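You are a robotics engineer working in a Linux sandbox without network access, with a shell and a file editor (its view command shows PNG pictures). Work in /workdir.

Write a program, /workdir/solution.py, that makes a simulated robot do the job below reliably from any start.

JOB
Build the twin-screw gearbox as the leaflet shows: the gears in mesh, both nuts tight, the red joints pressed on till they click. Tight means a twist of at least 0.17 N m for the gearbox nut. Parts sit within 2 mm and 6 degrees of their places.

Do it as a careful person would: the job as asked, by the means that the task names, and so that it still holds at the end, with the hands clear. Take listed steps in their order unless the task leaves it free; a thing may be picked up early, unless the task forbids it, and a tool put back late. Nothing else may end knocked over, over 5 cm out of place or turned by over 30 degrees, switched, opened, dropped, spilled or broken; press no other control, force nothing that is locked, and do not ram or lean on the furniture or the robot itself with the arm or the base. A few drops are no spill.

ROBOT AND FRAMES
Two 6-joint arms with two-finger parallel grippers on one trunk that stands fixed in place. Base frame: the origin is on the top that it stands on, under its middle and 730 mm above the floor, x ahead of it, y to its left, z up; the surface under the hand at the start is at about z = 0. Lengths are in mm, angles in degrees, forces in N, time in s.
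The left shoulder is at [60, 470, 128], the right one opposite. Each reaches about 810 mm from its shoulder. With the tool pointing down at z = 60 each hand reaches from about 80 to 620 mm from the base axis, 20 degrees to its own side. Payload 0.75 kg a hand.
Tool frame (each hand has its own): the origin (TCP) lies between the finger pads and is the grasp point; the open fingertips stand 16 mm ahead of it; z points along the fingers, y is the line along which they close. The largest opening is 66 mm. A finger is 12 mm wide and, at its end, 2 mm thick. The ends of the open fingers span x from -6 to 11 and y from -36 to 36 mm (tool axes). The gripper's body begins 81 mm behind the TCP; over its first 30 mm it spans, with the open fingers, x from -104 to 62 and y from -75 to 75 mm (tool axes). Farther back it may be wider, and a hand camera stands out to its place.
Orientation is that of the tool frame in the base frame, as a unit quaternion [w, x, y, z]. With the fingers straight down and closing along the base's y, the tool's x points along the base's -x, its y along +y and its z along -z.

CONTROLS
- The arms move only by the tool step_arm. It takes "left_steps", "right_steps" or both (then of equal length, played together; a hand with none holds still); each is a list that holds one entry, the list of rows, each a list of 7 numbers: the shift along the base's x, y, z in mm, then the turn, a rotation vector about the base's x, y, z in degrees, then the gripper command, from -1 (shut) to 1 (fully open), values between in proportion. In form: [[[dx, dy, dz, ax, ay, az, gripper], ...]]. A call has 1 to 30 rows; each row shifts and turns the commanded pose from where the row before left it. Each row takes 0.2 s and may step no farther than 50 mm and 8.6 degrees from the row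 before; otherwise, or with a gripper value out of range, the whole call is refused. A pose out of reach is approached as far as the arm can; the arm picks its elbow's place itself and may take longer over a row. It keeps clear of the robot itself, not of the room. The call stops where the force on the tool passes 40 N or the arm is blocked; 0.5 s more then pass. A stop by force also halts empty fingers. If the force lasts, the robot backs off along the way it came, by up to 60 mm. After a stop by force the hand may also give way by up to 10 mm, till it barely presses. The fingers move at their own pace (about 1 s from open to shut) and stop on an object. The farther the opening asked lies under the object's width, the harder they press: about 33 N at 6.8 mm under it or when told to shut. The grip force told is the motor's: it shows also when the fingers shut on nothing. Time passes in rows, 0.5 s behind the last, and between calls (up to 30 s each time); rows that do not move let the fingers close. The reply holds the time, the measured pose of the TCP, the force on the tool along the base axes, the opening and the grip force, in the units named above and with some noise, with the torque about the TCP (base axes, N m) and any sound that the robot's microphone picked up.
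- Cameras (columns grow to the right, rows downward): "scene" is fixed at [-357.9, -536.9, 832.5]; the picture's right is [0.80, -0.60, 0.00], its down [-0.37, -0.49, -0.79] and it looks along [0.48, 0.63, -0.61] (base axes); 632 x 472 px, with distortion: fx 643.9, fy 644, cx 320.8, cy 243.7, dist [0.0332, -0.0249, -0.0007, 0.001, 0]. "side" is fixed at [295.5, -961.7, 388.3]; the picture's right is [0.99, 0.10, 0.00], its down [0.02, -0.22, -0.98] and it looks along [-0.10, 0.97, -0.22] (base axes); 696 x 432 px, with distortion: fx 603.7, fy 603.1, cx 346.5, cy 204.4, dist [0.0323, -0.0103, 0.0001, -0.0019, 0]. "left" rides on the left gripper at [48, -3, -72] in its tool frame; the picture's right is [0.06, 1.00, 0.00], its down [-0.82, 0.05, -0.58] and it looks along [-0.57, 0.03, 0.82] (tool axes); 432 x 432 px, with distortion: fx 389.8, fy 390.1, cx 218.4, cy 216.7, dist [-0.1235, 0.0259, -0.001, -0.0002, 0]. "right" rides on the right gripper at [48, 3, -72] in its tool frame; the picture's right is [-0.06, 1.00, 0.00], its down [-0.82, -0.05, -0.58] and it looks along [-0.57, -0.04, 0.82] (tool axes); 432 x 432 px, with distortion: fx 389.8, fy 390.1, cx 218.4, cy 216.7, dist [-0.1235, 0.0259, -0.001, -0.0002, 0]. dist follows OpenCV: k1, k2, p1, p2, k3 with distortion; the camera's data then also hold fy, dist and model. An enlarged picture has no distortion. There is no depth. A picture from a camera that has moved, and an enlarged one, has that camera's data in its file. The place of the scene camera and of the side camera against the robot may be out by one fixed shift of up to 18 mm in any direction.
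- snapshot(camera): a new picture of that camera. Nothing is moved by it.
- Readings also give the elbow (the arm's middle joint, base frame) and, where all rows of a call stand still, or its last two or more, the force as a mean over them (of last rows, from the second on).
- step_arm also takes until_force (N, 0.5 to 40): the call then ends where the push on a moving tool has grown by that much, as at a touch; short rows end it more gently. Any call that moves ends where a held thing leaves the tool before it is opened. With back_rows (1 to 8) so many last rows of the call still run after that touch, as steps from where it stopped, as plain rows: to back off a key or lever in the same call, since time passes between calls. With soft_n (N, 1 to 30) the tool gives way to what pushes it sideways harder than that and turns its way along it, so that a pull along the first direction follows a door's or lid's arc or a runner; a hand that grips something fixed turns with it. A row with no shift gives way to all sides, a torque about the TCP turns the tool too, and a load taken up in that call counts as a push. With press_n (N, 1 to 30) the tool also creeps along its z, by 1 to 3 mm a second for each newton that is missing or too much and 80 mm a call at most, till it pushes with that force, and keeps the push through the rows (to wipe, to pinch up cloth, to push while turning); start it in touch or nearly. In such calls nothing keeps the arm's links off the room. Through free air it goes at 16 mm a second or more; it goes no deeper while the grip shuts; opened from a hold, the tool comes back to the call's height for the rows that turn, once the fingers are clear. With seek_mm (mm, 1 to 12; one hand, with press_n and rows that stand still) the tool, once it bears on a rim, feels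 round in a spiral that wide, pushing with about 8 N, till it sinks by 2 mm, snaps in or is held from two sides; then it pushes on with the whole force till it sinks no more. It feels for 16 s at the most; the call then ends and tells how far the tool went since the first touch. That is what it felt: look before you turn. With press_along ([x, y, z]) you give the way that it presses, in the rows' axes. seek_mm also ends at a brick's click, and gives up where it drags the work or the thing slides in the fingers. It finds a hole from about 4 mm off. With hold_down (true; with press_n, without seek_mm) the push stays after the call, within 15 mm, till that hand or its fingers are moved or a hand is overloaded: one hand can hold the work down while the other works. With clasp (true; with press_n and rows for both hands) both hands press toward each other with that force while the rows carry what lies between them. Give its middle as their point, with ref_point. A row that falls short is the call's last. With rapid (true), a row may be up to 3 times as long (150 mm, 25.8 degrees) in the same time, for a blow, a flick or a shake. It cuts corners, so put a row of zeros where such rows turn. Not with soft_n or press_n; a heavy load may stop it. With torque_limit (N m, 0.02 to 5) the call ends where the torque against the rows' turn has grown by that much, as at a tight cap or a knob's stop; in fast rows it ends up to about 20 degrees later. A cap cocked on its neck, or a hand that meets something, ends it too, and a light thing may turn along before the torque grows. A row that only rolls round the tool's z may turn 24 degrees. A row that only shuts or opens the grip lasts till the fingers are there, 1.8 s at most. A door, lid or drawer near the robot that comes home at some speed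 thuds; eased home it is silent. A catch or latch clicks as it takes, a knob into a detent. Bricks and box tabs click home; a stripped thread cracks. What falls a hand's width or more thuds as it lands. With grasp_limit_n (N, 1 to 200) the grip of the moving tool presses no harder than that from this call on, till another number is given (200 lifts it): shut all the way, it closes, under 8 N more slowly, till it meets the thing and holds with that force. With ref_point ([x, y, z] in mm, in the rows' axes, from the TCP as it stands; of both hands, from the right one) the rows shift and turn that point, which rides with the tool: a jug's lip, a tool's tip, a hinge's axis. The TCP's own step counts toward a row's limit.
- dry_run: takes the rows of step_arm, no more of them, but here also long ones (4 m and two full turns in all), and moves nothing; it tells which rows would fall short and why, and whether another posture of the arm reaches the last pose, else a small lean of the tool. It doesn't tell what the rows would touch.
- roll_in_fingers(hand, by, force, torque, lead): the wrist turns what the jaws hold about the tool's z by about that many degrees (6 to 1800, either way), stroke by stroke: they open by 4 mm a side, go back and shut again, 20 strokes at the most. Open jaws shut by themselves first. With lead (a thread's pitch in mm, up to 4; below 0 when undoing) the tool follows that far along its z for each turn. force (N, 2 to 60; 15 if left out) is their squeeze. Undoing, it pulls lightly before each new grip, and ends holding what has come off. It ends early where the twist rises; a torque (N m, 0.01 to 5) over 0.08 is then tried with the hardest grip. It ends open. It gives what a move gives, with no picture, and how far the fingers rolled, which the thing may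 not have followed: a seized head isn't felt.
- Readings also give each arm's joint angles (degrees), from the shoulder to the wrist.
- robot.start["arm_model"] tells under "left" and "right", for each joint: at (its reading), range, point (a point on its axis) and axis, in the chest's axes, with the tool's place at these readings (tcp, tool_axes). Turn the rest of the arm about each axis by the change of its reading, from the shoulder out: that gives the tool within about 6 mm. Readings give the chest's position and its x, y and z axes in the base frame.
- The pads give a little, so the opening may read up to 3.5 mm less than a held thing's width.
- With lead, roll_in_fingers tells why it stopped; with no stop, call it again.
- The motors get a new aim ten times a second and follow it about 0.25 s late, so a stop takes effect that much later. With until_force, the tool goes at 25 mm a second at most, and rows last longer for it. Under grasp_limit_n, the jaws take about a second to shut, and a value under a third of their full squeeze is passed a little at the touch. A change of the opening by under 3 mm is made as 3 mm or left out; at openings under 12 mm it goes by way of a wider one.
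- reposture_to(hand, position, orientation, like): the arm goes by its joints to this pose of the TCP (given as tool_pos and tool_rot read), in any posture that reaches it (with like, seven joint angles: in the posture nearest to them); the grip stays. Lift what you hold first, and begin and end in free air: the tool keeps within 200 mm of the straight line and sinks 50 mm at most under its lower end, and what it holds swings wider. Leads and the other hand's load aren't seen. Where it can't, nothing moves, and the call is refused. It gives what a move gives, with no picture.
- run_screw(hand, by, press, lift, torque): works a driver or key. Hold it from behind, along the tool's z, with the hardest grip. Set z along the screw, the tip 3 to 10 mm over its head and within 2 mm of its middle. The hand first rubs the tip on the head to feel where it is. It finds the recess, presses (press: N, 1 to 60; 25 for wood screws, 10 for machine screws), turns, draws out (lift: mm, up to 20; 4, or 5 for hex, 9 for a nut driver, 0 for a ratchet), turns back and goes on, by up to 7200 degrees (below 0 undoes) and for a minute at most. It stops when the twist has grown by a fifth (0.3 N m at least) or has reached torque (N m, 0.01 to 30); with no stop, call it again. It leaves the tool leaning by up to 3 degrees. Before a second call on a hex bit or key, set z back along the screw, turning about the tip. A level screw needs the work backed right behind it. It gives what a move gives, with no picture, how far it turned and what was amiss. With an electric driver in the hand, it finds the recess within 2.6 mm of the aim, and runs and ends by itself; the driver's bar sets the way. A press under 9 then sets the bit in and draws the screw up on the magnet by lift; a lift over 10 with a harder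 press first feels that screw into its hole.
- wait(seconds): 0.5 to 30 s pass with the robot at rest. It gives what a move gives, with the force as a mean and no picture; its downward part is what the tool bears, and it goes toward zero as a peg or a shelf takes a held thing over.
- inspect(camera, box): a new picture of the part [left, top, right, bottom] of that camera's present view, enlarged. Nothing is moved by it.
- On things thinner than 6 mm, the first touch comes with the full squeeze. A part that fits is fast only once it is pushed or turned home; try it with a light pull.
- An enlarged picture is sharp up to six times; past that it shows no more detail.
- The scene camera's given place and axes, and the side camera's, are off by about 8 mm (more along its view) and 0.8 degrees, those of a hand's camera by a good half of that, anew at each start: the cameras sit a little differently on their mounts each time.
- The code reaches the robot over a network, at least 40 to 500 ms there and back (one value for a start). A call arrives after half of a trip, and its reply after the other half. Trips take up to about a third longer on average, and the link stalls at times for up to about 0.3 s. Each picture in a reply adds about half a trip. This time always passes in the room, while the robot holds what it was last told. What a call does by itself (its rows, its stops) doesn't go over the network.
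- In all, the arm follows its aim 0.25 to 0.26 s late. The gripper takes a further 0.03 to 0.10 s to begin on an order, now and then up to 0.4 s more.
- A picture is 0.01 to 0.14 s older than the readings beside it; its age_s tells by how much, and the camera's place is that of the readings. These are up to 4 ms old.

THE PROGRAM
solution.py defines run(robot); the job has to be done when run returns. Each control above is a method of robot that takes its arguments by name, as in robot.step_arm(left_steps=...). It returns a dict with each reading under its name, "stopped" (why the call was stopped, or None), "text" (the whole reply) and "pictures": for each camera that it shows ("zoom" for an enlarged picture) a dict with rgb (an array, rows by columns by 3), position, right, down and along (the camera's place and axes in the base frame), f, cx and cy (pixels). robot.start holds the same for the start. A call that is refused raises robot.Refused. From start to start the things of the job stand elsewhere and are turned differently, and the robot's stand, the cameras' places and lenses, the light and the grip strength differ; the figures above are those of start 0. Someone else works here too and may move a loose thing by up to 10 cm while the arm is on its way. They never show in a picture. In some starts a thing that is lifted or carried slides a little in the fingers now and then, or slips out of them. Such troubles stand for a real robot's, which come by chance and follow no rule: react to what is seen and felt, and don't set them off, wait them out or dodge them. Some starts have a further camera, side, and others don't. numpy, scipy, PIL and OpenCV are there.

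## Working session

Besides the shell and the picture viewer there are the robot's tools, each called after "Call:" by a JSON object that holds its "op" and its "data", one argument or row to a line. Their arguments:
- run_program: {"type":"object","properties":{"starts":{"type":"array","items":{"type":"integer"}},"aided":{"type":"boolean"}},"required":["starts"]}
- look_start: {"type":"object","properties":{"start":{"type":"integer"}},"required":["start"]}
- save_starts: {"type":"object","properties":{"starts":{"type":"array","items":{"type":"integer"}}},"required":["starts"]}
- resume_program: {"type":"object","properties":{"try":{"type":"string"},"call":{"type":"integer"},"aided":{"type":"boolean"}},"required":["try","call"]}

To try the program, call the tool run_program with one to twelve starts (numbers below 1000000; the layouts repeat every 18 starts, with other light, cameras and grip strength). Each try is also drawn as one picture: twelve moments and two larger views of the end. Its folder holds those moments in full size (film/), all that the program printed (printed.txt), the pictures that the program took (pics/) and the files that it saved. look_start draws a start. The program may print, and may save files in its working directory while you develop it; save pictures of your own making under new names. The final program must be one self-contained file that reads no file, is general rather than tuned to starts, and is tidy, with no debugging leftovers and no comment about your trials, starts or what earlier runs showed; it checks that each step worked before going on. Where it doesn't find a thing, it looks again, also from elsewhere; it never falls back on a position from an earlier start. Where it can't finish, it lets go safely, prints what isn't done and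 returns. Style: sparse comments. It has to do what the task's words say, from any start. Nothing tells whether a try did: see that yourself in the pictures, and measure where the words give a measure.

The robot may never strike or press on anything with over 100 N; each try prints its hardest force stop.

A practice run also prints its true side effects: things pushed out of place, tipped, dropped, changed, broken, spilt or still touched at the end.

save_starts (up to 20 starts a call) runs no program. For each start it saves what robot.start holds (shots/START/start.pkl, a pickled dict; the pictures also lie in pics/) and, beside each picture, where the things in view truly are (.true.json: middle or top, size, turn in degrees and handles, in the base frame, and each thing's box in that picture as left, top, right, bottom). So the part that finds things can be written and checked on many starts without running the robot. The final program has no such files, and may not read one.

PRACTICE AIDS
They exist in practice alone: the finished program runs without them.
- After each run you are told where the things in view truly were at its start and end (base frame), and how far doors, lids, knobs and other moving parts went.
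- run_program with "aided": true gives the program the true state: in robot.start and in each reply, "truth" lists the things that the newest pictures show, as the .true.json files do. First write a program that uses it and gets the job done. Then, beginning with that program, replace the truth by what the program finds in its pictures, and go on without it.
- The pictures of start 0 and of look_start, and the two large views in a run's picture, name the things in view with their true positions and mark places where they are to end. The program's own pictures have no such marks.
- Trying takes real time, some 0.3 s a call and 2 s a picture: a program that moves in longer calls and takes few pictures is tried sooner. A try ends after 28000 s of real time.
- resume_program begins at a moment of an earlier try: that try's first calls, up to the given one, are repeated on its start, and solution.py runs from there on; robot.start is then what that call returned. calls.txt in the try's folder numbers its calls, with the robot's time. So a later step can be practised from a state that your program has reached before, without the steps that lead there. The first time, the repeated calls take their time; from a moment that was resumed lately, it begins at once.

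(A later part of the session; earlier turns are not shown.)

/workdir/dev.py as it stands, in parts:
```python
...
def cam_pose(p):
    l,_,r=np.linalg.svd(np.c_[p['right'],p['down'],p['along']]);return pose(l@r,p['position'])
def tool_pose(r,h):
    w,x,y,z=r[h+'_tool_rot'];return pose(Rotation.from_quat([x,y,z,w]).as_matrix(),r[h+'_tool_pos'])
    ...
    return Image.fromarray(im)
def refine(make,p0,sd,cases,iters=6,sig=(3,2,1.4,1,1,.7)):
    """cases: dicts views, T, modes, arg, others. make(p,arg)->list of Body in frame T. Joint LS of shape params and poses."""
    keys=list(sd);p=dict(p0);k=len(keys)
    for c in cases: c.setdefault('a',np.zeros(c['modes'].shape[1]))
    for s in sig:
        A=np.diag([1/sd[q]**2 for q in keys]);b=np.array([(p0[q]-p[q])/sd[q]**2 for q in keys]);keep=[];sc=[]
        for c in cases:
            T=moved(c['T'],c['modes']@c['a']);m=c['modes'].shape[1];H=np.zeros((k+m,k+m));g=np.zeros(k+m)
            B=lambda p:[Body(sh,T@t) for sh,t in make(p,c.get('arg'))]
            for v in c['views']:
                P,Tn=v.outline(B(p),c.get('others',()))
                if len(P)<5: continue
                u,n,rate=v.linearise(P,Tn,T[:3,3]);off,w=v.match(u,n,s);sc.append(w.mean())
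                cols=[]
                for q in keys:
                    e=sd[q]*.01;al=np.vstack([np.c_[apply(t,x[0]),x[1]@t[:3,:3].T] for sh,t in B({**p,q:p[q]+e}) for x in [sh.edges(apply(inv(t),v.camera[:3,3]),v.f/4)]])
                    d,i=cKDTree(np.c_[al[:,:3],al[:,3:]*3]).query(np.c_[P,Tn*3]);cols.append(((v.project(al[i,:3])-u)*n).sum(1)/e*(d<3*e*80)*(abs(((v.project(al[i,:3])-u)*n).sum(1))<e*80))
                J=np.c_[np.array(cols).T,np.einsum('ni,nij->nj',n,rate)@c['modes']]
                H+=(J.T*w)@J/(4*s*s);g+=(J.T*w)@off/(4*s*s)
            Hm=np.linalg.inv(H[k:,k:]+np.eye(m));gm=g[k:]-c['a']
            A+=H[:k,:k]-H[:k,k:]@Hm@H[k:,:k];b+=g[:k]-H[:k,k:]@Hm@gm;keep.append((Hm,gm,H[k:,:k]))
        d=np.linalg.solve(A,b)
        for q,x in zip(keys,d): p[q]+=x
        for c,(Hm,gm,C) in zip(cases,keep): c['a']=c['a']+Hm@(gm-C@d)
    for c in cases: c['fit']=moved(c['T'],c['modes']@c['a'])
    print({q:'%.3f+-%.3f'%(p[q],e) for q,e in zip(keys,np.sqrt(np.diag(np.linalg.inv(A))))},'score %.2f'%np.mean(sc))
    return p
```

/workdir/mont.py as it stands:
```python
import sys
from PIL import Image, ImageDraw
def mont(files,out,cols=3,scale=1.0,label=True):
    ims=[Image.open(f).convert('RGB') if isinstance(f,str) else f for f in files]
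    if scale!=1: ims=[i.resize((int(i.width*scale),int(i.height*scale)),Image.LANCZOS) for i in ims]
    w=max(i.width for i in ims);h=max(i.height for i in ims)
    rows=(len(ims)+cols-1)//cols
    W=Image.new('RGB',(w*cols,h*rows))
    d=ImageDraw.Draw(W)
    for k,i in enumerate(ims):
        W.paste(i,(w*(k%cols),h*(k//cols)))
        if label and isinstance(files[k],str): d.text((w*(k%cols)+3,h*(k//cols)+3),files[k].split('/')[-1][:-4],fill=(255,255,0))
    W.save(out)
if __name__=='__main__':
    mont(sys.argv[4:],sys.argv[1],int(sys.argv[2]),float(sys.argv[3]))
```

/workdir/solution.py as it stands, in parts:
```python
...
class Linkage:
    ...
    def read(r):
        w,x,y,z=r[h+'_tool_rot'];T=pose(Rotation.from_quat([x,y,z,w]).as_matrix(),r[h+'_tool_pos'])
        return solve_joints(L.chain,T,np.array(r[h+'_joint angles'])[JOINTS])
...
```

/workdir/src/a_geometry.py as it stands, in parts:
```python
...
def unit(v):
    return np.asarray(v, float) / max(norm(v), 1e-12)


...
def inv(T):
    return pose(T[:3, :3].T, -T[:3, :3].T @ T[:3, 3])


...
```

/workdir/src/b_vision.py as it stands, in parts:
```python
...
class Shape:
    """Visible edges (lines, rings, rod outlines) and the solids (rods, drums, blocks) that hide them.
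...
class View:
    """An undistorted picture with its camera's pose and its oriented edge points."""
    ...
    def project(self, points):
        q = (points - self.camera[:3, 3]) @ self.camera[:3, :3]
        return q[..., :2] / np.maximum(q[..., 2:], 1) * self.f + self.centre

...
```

View /workdir/pics/m.png

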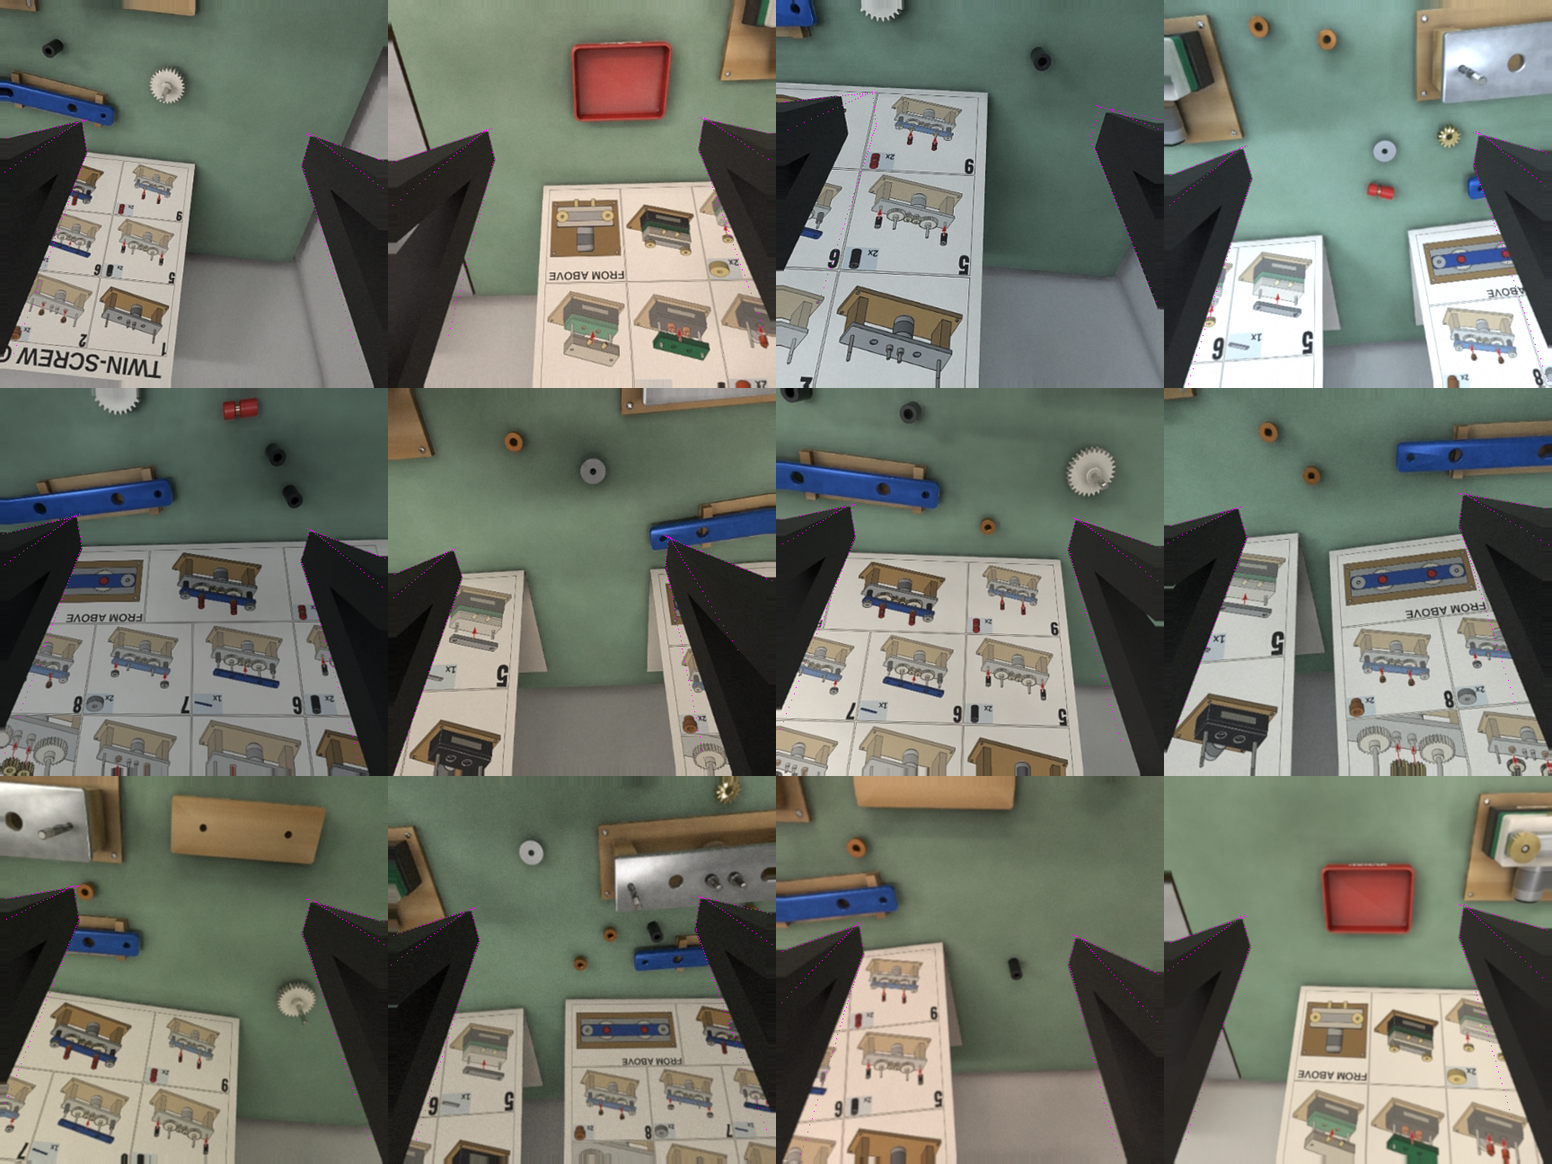

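```bash
cd /workdir; cat > t_f0.py <<'E'
from dev import *
from scipy.optimize import least_squares
log=pickle.load(open('runs/006_start0/log.pkl','rb'))
pics=[e for e in log if e[0]=='pic' and e[1]=='left'][:3]
V=[View(e[3]['pictures']['zoom'],inv(tool_pose(e[4],'left'))@cam_pose(e[3]['pictures']['zoom'])) for e in pics]
def geo(x,s):
    xa,xb,z,t,ka,kb,k,ko=x[:8];H=20;y=s*32.95+x[8]
    return dict(A=(xa,y,z),B=(xb,y,z),C=(xa,y+s*t,z),D=(xa+ka*H,y+s*k*H,z-H),E=(xb-kb*H,y+s*k*H,z-H),F=(xa+ka*H,y+s*(t+ko*H),z-H))
obs=[(0,-1,dict(A=(255,102),B=(272,207),C=(240,100)),dict(BE=(180,431),AD=(0,230),CF=(0,157))),(1,1,dict(A=(191,151),B=(161,250),C=(207,150)),dict(BE=(219,432),AD=(432,298),CF=(432,230)))]
def res(x):
    r=[]
    for i,s,pts,ln in obs:
        g={k:V[i].project(np.array(p)) for k,p in geo(x,s).items()}
        for k,u in pts.items(): r+=list(g[k]-u)
        for k,u in ln.items():
            d=unit(g[k[1]]-g[k[0]]);e=np.array(u)-g[k[0]];r.append(d[0]*e[1]-d[1]*e[0])
    return r+[x[6]*100]
o=least_squares(res,[9,-1,16,2,.25,.25,0,.2,0]);print(o.x.round(3).tolist(),np.round(o.fun,1))
E
python3 t_f0.py
```

```text
[9.668, -0.294, 16.368, 1.356, 0.206, 0.289, 0.048, 0.38, 0.396] [-2.5  2.9 -3.4  3.3 -3.8  4.   2.   6.7  4.1 -3.1 -4.7 -1.4 -3.1 -3.7 -2.9  2.2  6.9  4.6  4.8]
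```

```bash
cd /workdir; sed -i 's/^p0=.*/p0=dict(xa=9.6,xb=-.4,z=16,t=1.4,ka=.206,kb=.289,k=.048,ko=.38,g=0)/; s/;print(s,h,w.*$//' t_fing.py; sed -i 's/^print(np.array.*/print(np.array([c["modes"]@c["a"] for c in cases]).std(0));print(sorted(round(fit(c["views"],make(p,c["arg"]),spread(4,.4),about=np.zeros(3)).score,2) for c in cases))/' t_fing.py; python3 t_fing.py
```

```text
{'xa': '10.273+-0.637', 'xb': '-0.621+-0.637', 'z': '15.534+-0.653', 't': '-3.527+-0.132', 'ka': '0.165+-0.001', 'kb': '0.139+-0.002', 'k': '-0.044+-0.001', 'ko': '0.534+-0.006'} score 0.41
[3.65 2.95 3.25 0.24 0.19 0.33]
[0.33, 0.36, 0.37, 0.39, 0.4, 0.41, 0.42, 0.43, 0.43, 0.44, 0.47, 0.47, 0.47, 0.47, 0.47, 0.47, 0.47, 0.47, 0.48, 0.49, 0.49, 0.5, 0.5, 0.5, 0.5, 0.51, 0.51, 0.51, 0.52, 0.52, 0.52, 0.52, 0.53, 0.55, 0.55, 0.6]
```

View /workdir/pics/m.png

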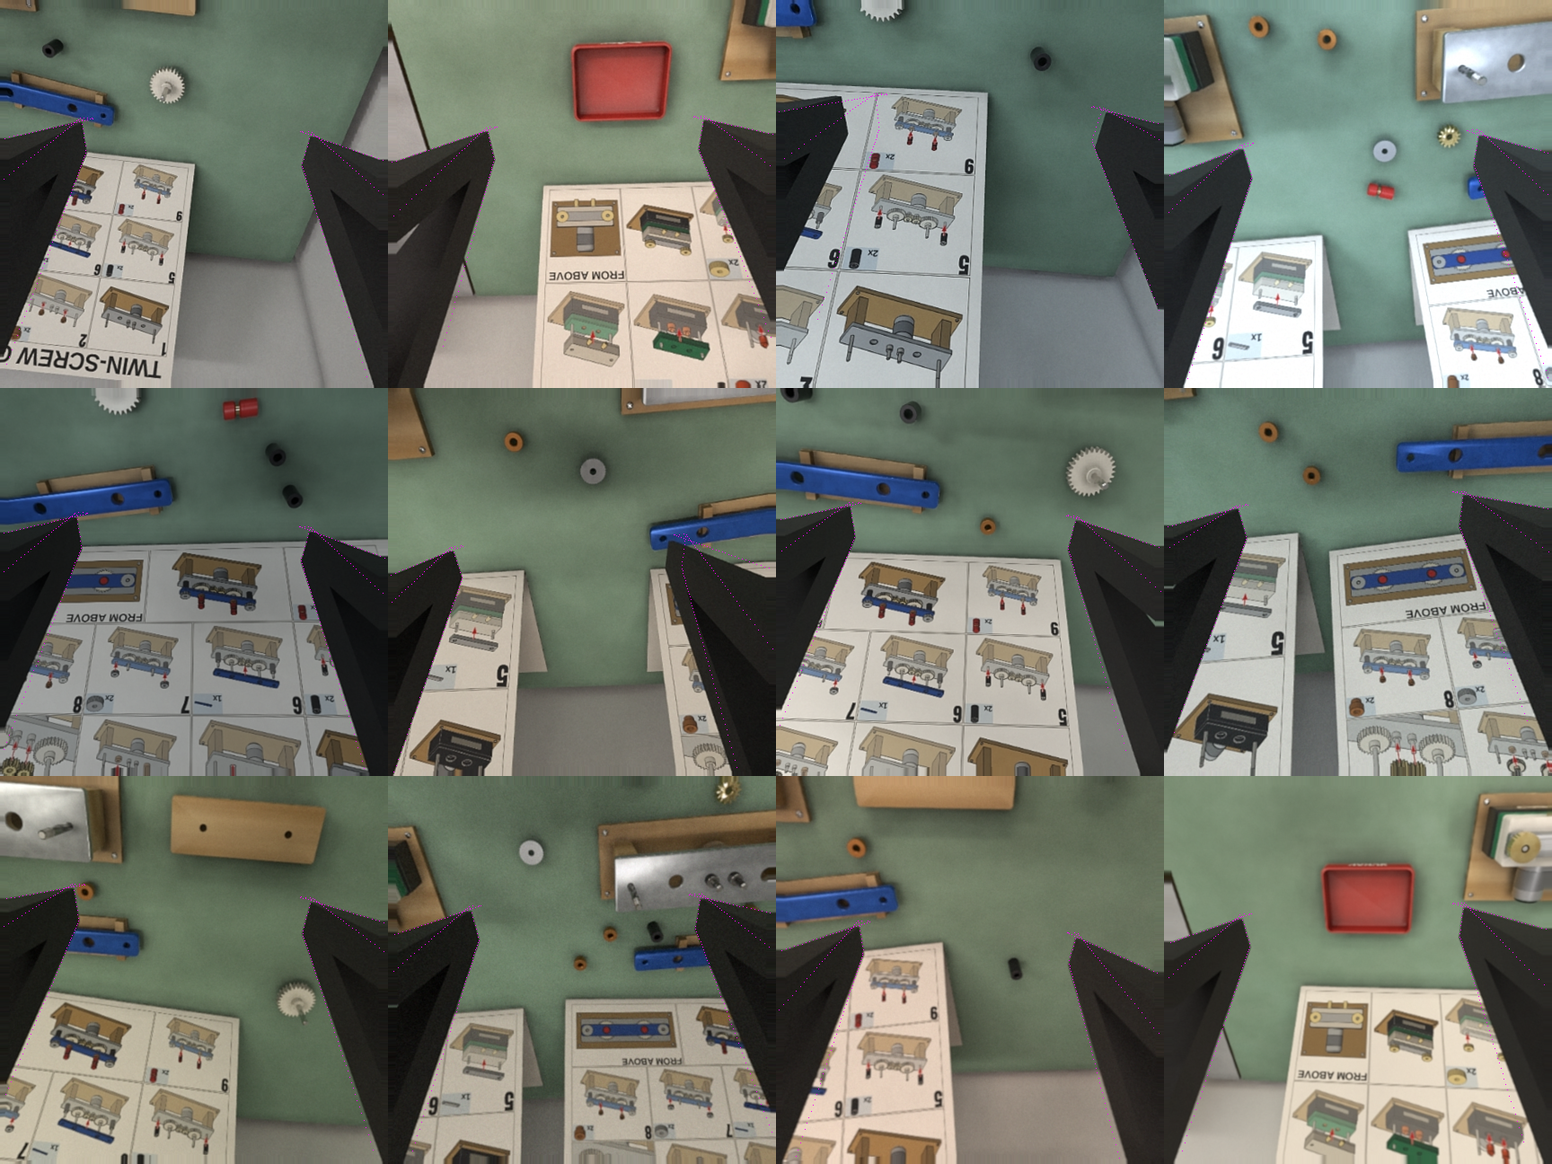

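```bash
cd /workdir; python3 - <<'E'
s=open('dev.py').read()
a=s.index("cols.append(((v.project(al[i,:3])-u)*n)");b=s.index("\n",a)
s=s[:a]+"x=((v.project(al[i,:3])-u)*n).sum(1);cols.append(x/e*(abs(x)<1.5))"+s[b:]
s=s.replace("def refine(make,p0,sd,cases,iters=6,sig=(3,2,1.4,1,1,.7)):","def refine(make,p0,sd,cases,iters=6,sig=(3,2,1.4,1,1,.7)):\n    Shape.frozen={}")
open('dev.py','w').write(s)
E
python3 t_fing.py
```

```text
{'xa': '8.796+-0.637', 'xb': '-1.271+-0.637', 'z': '15.647+-0.653', 't': '1.468+-0.103', 'ka': '0.204+-0.004', 'kb': '0.319+-0.013', 'k': '0.078+-0.007', 'ko': '0.422+-0.013'} score 0.77
[3.81 2.94 3.3  0.29 0.25 0.26]
[0.4, 0.48, 0.51, 0.7, 0.73, 0.74, 0.75, 0.76, 0.76, 0.77, 0.78, 0.78, 0.79, 0.79, 0.8, 0.81, 0.81, 0.81, 0.81, 0.81, 0.82, 0.82, 0.82, 0.82, 0.83, 0.83, 0.84, 0.84, 0.84, 0.85, 0.86, 0.86, 0.86, 0.86, 0.87, 0.87]
```

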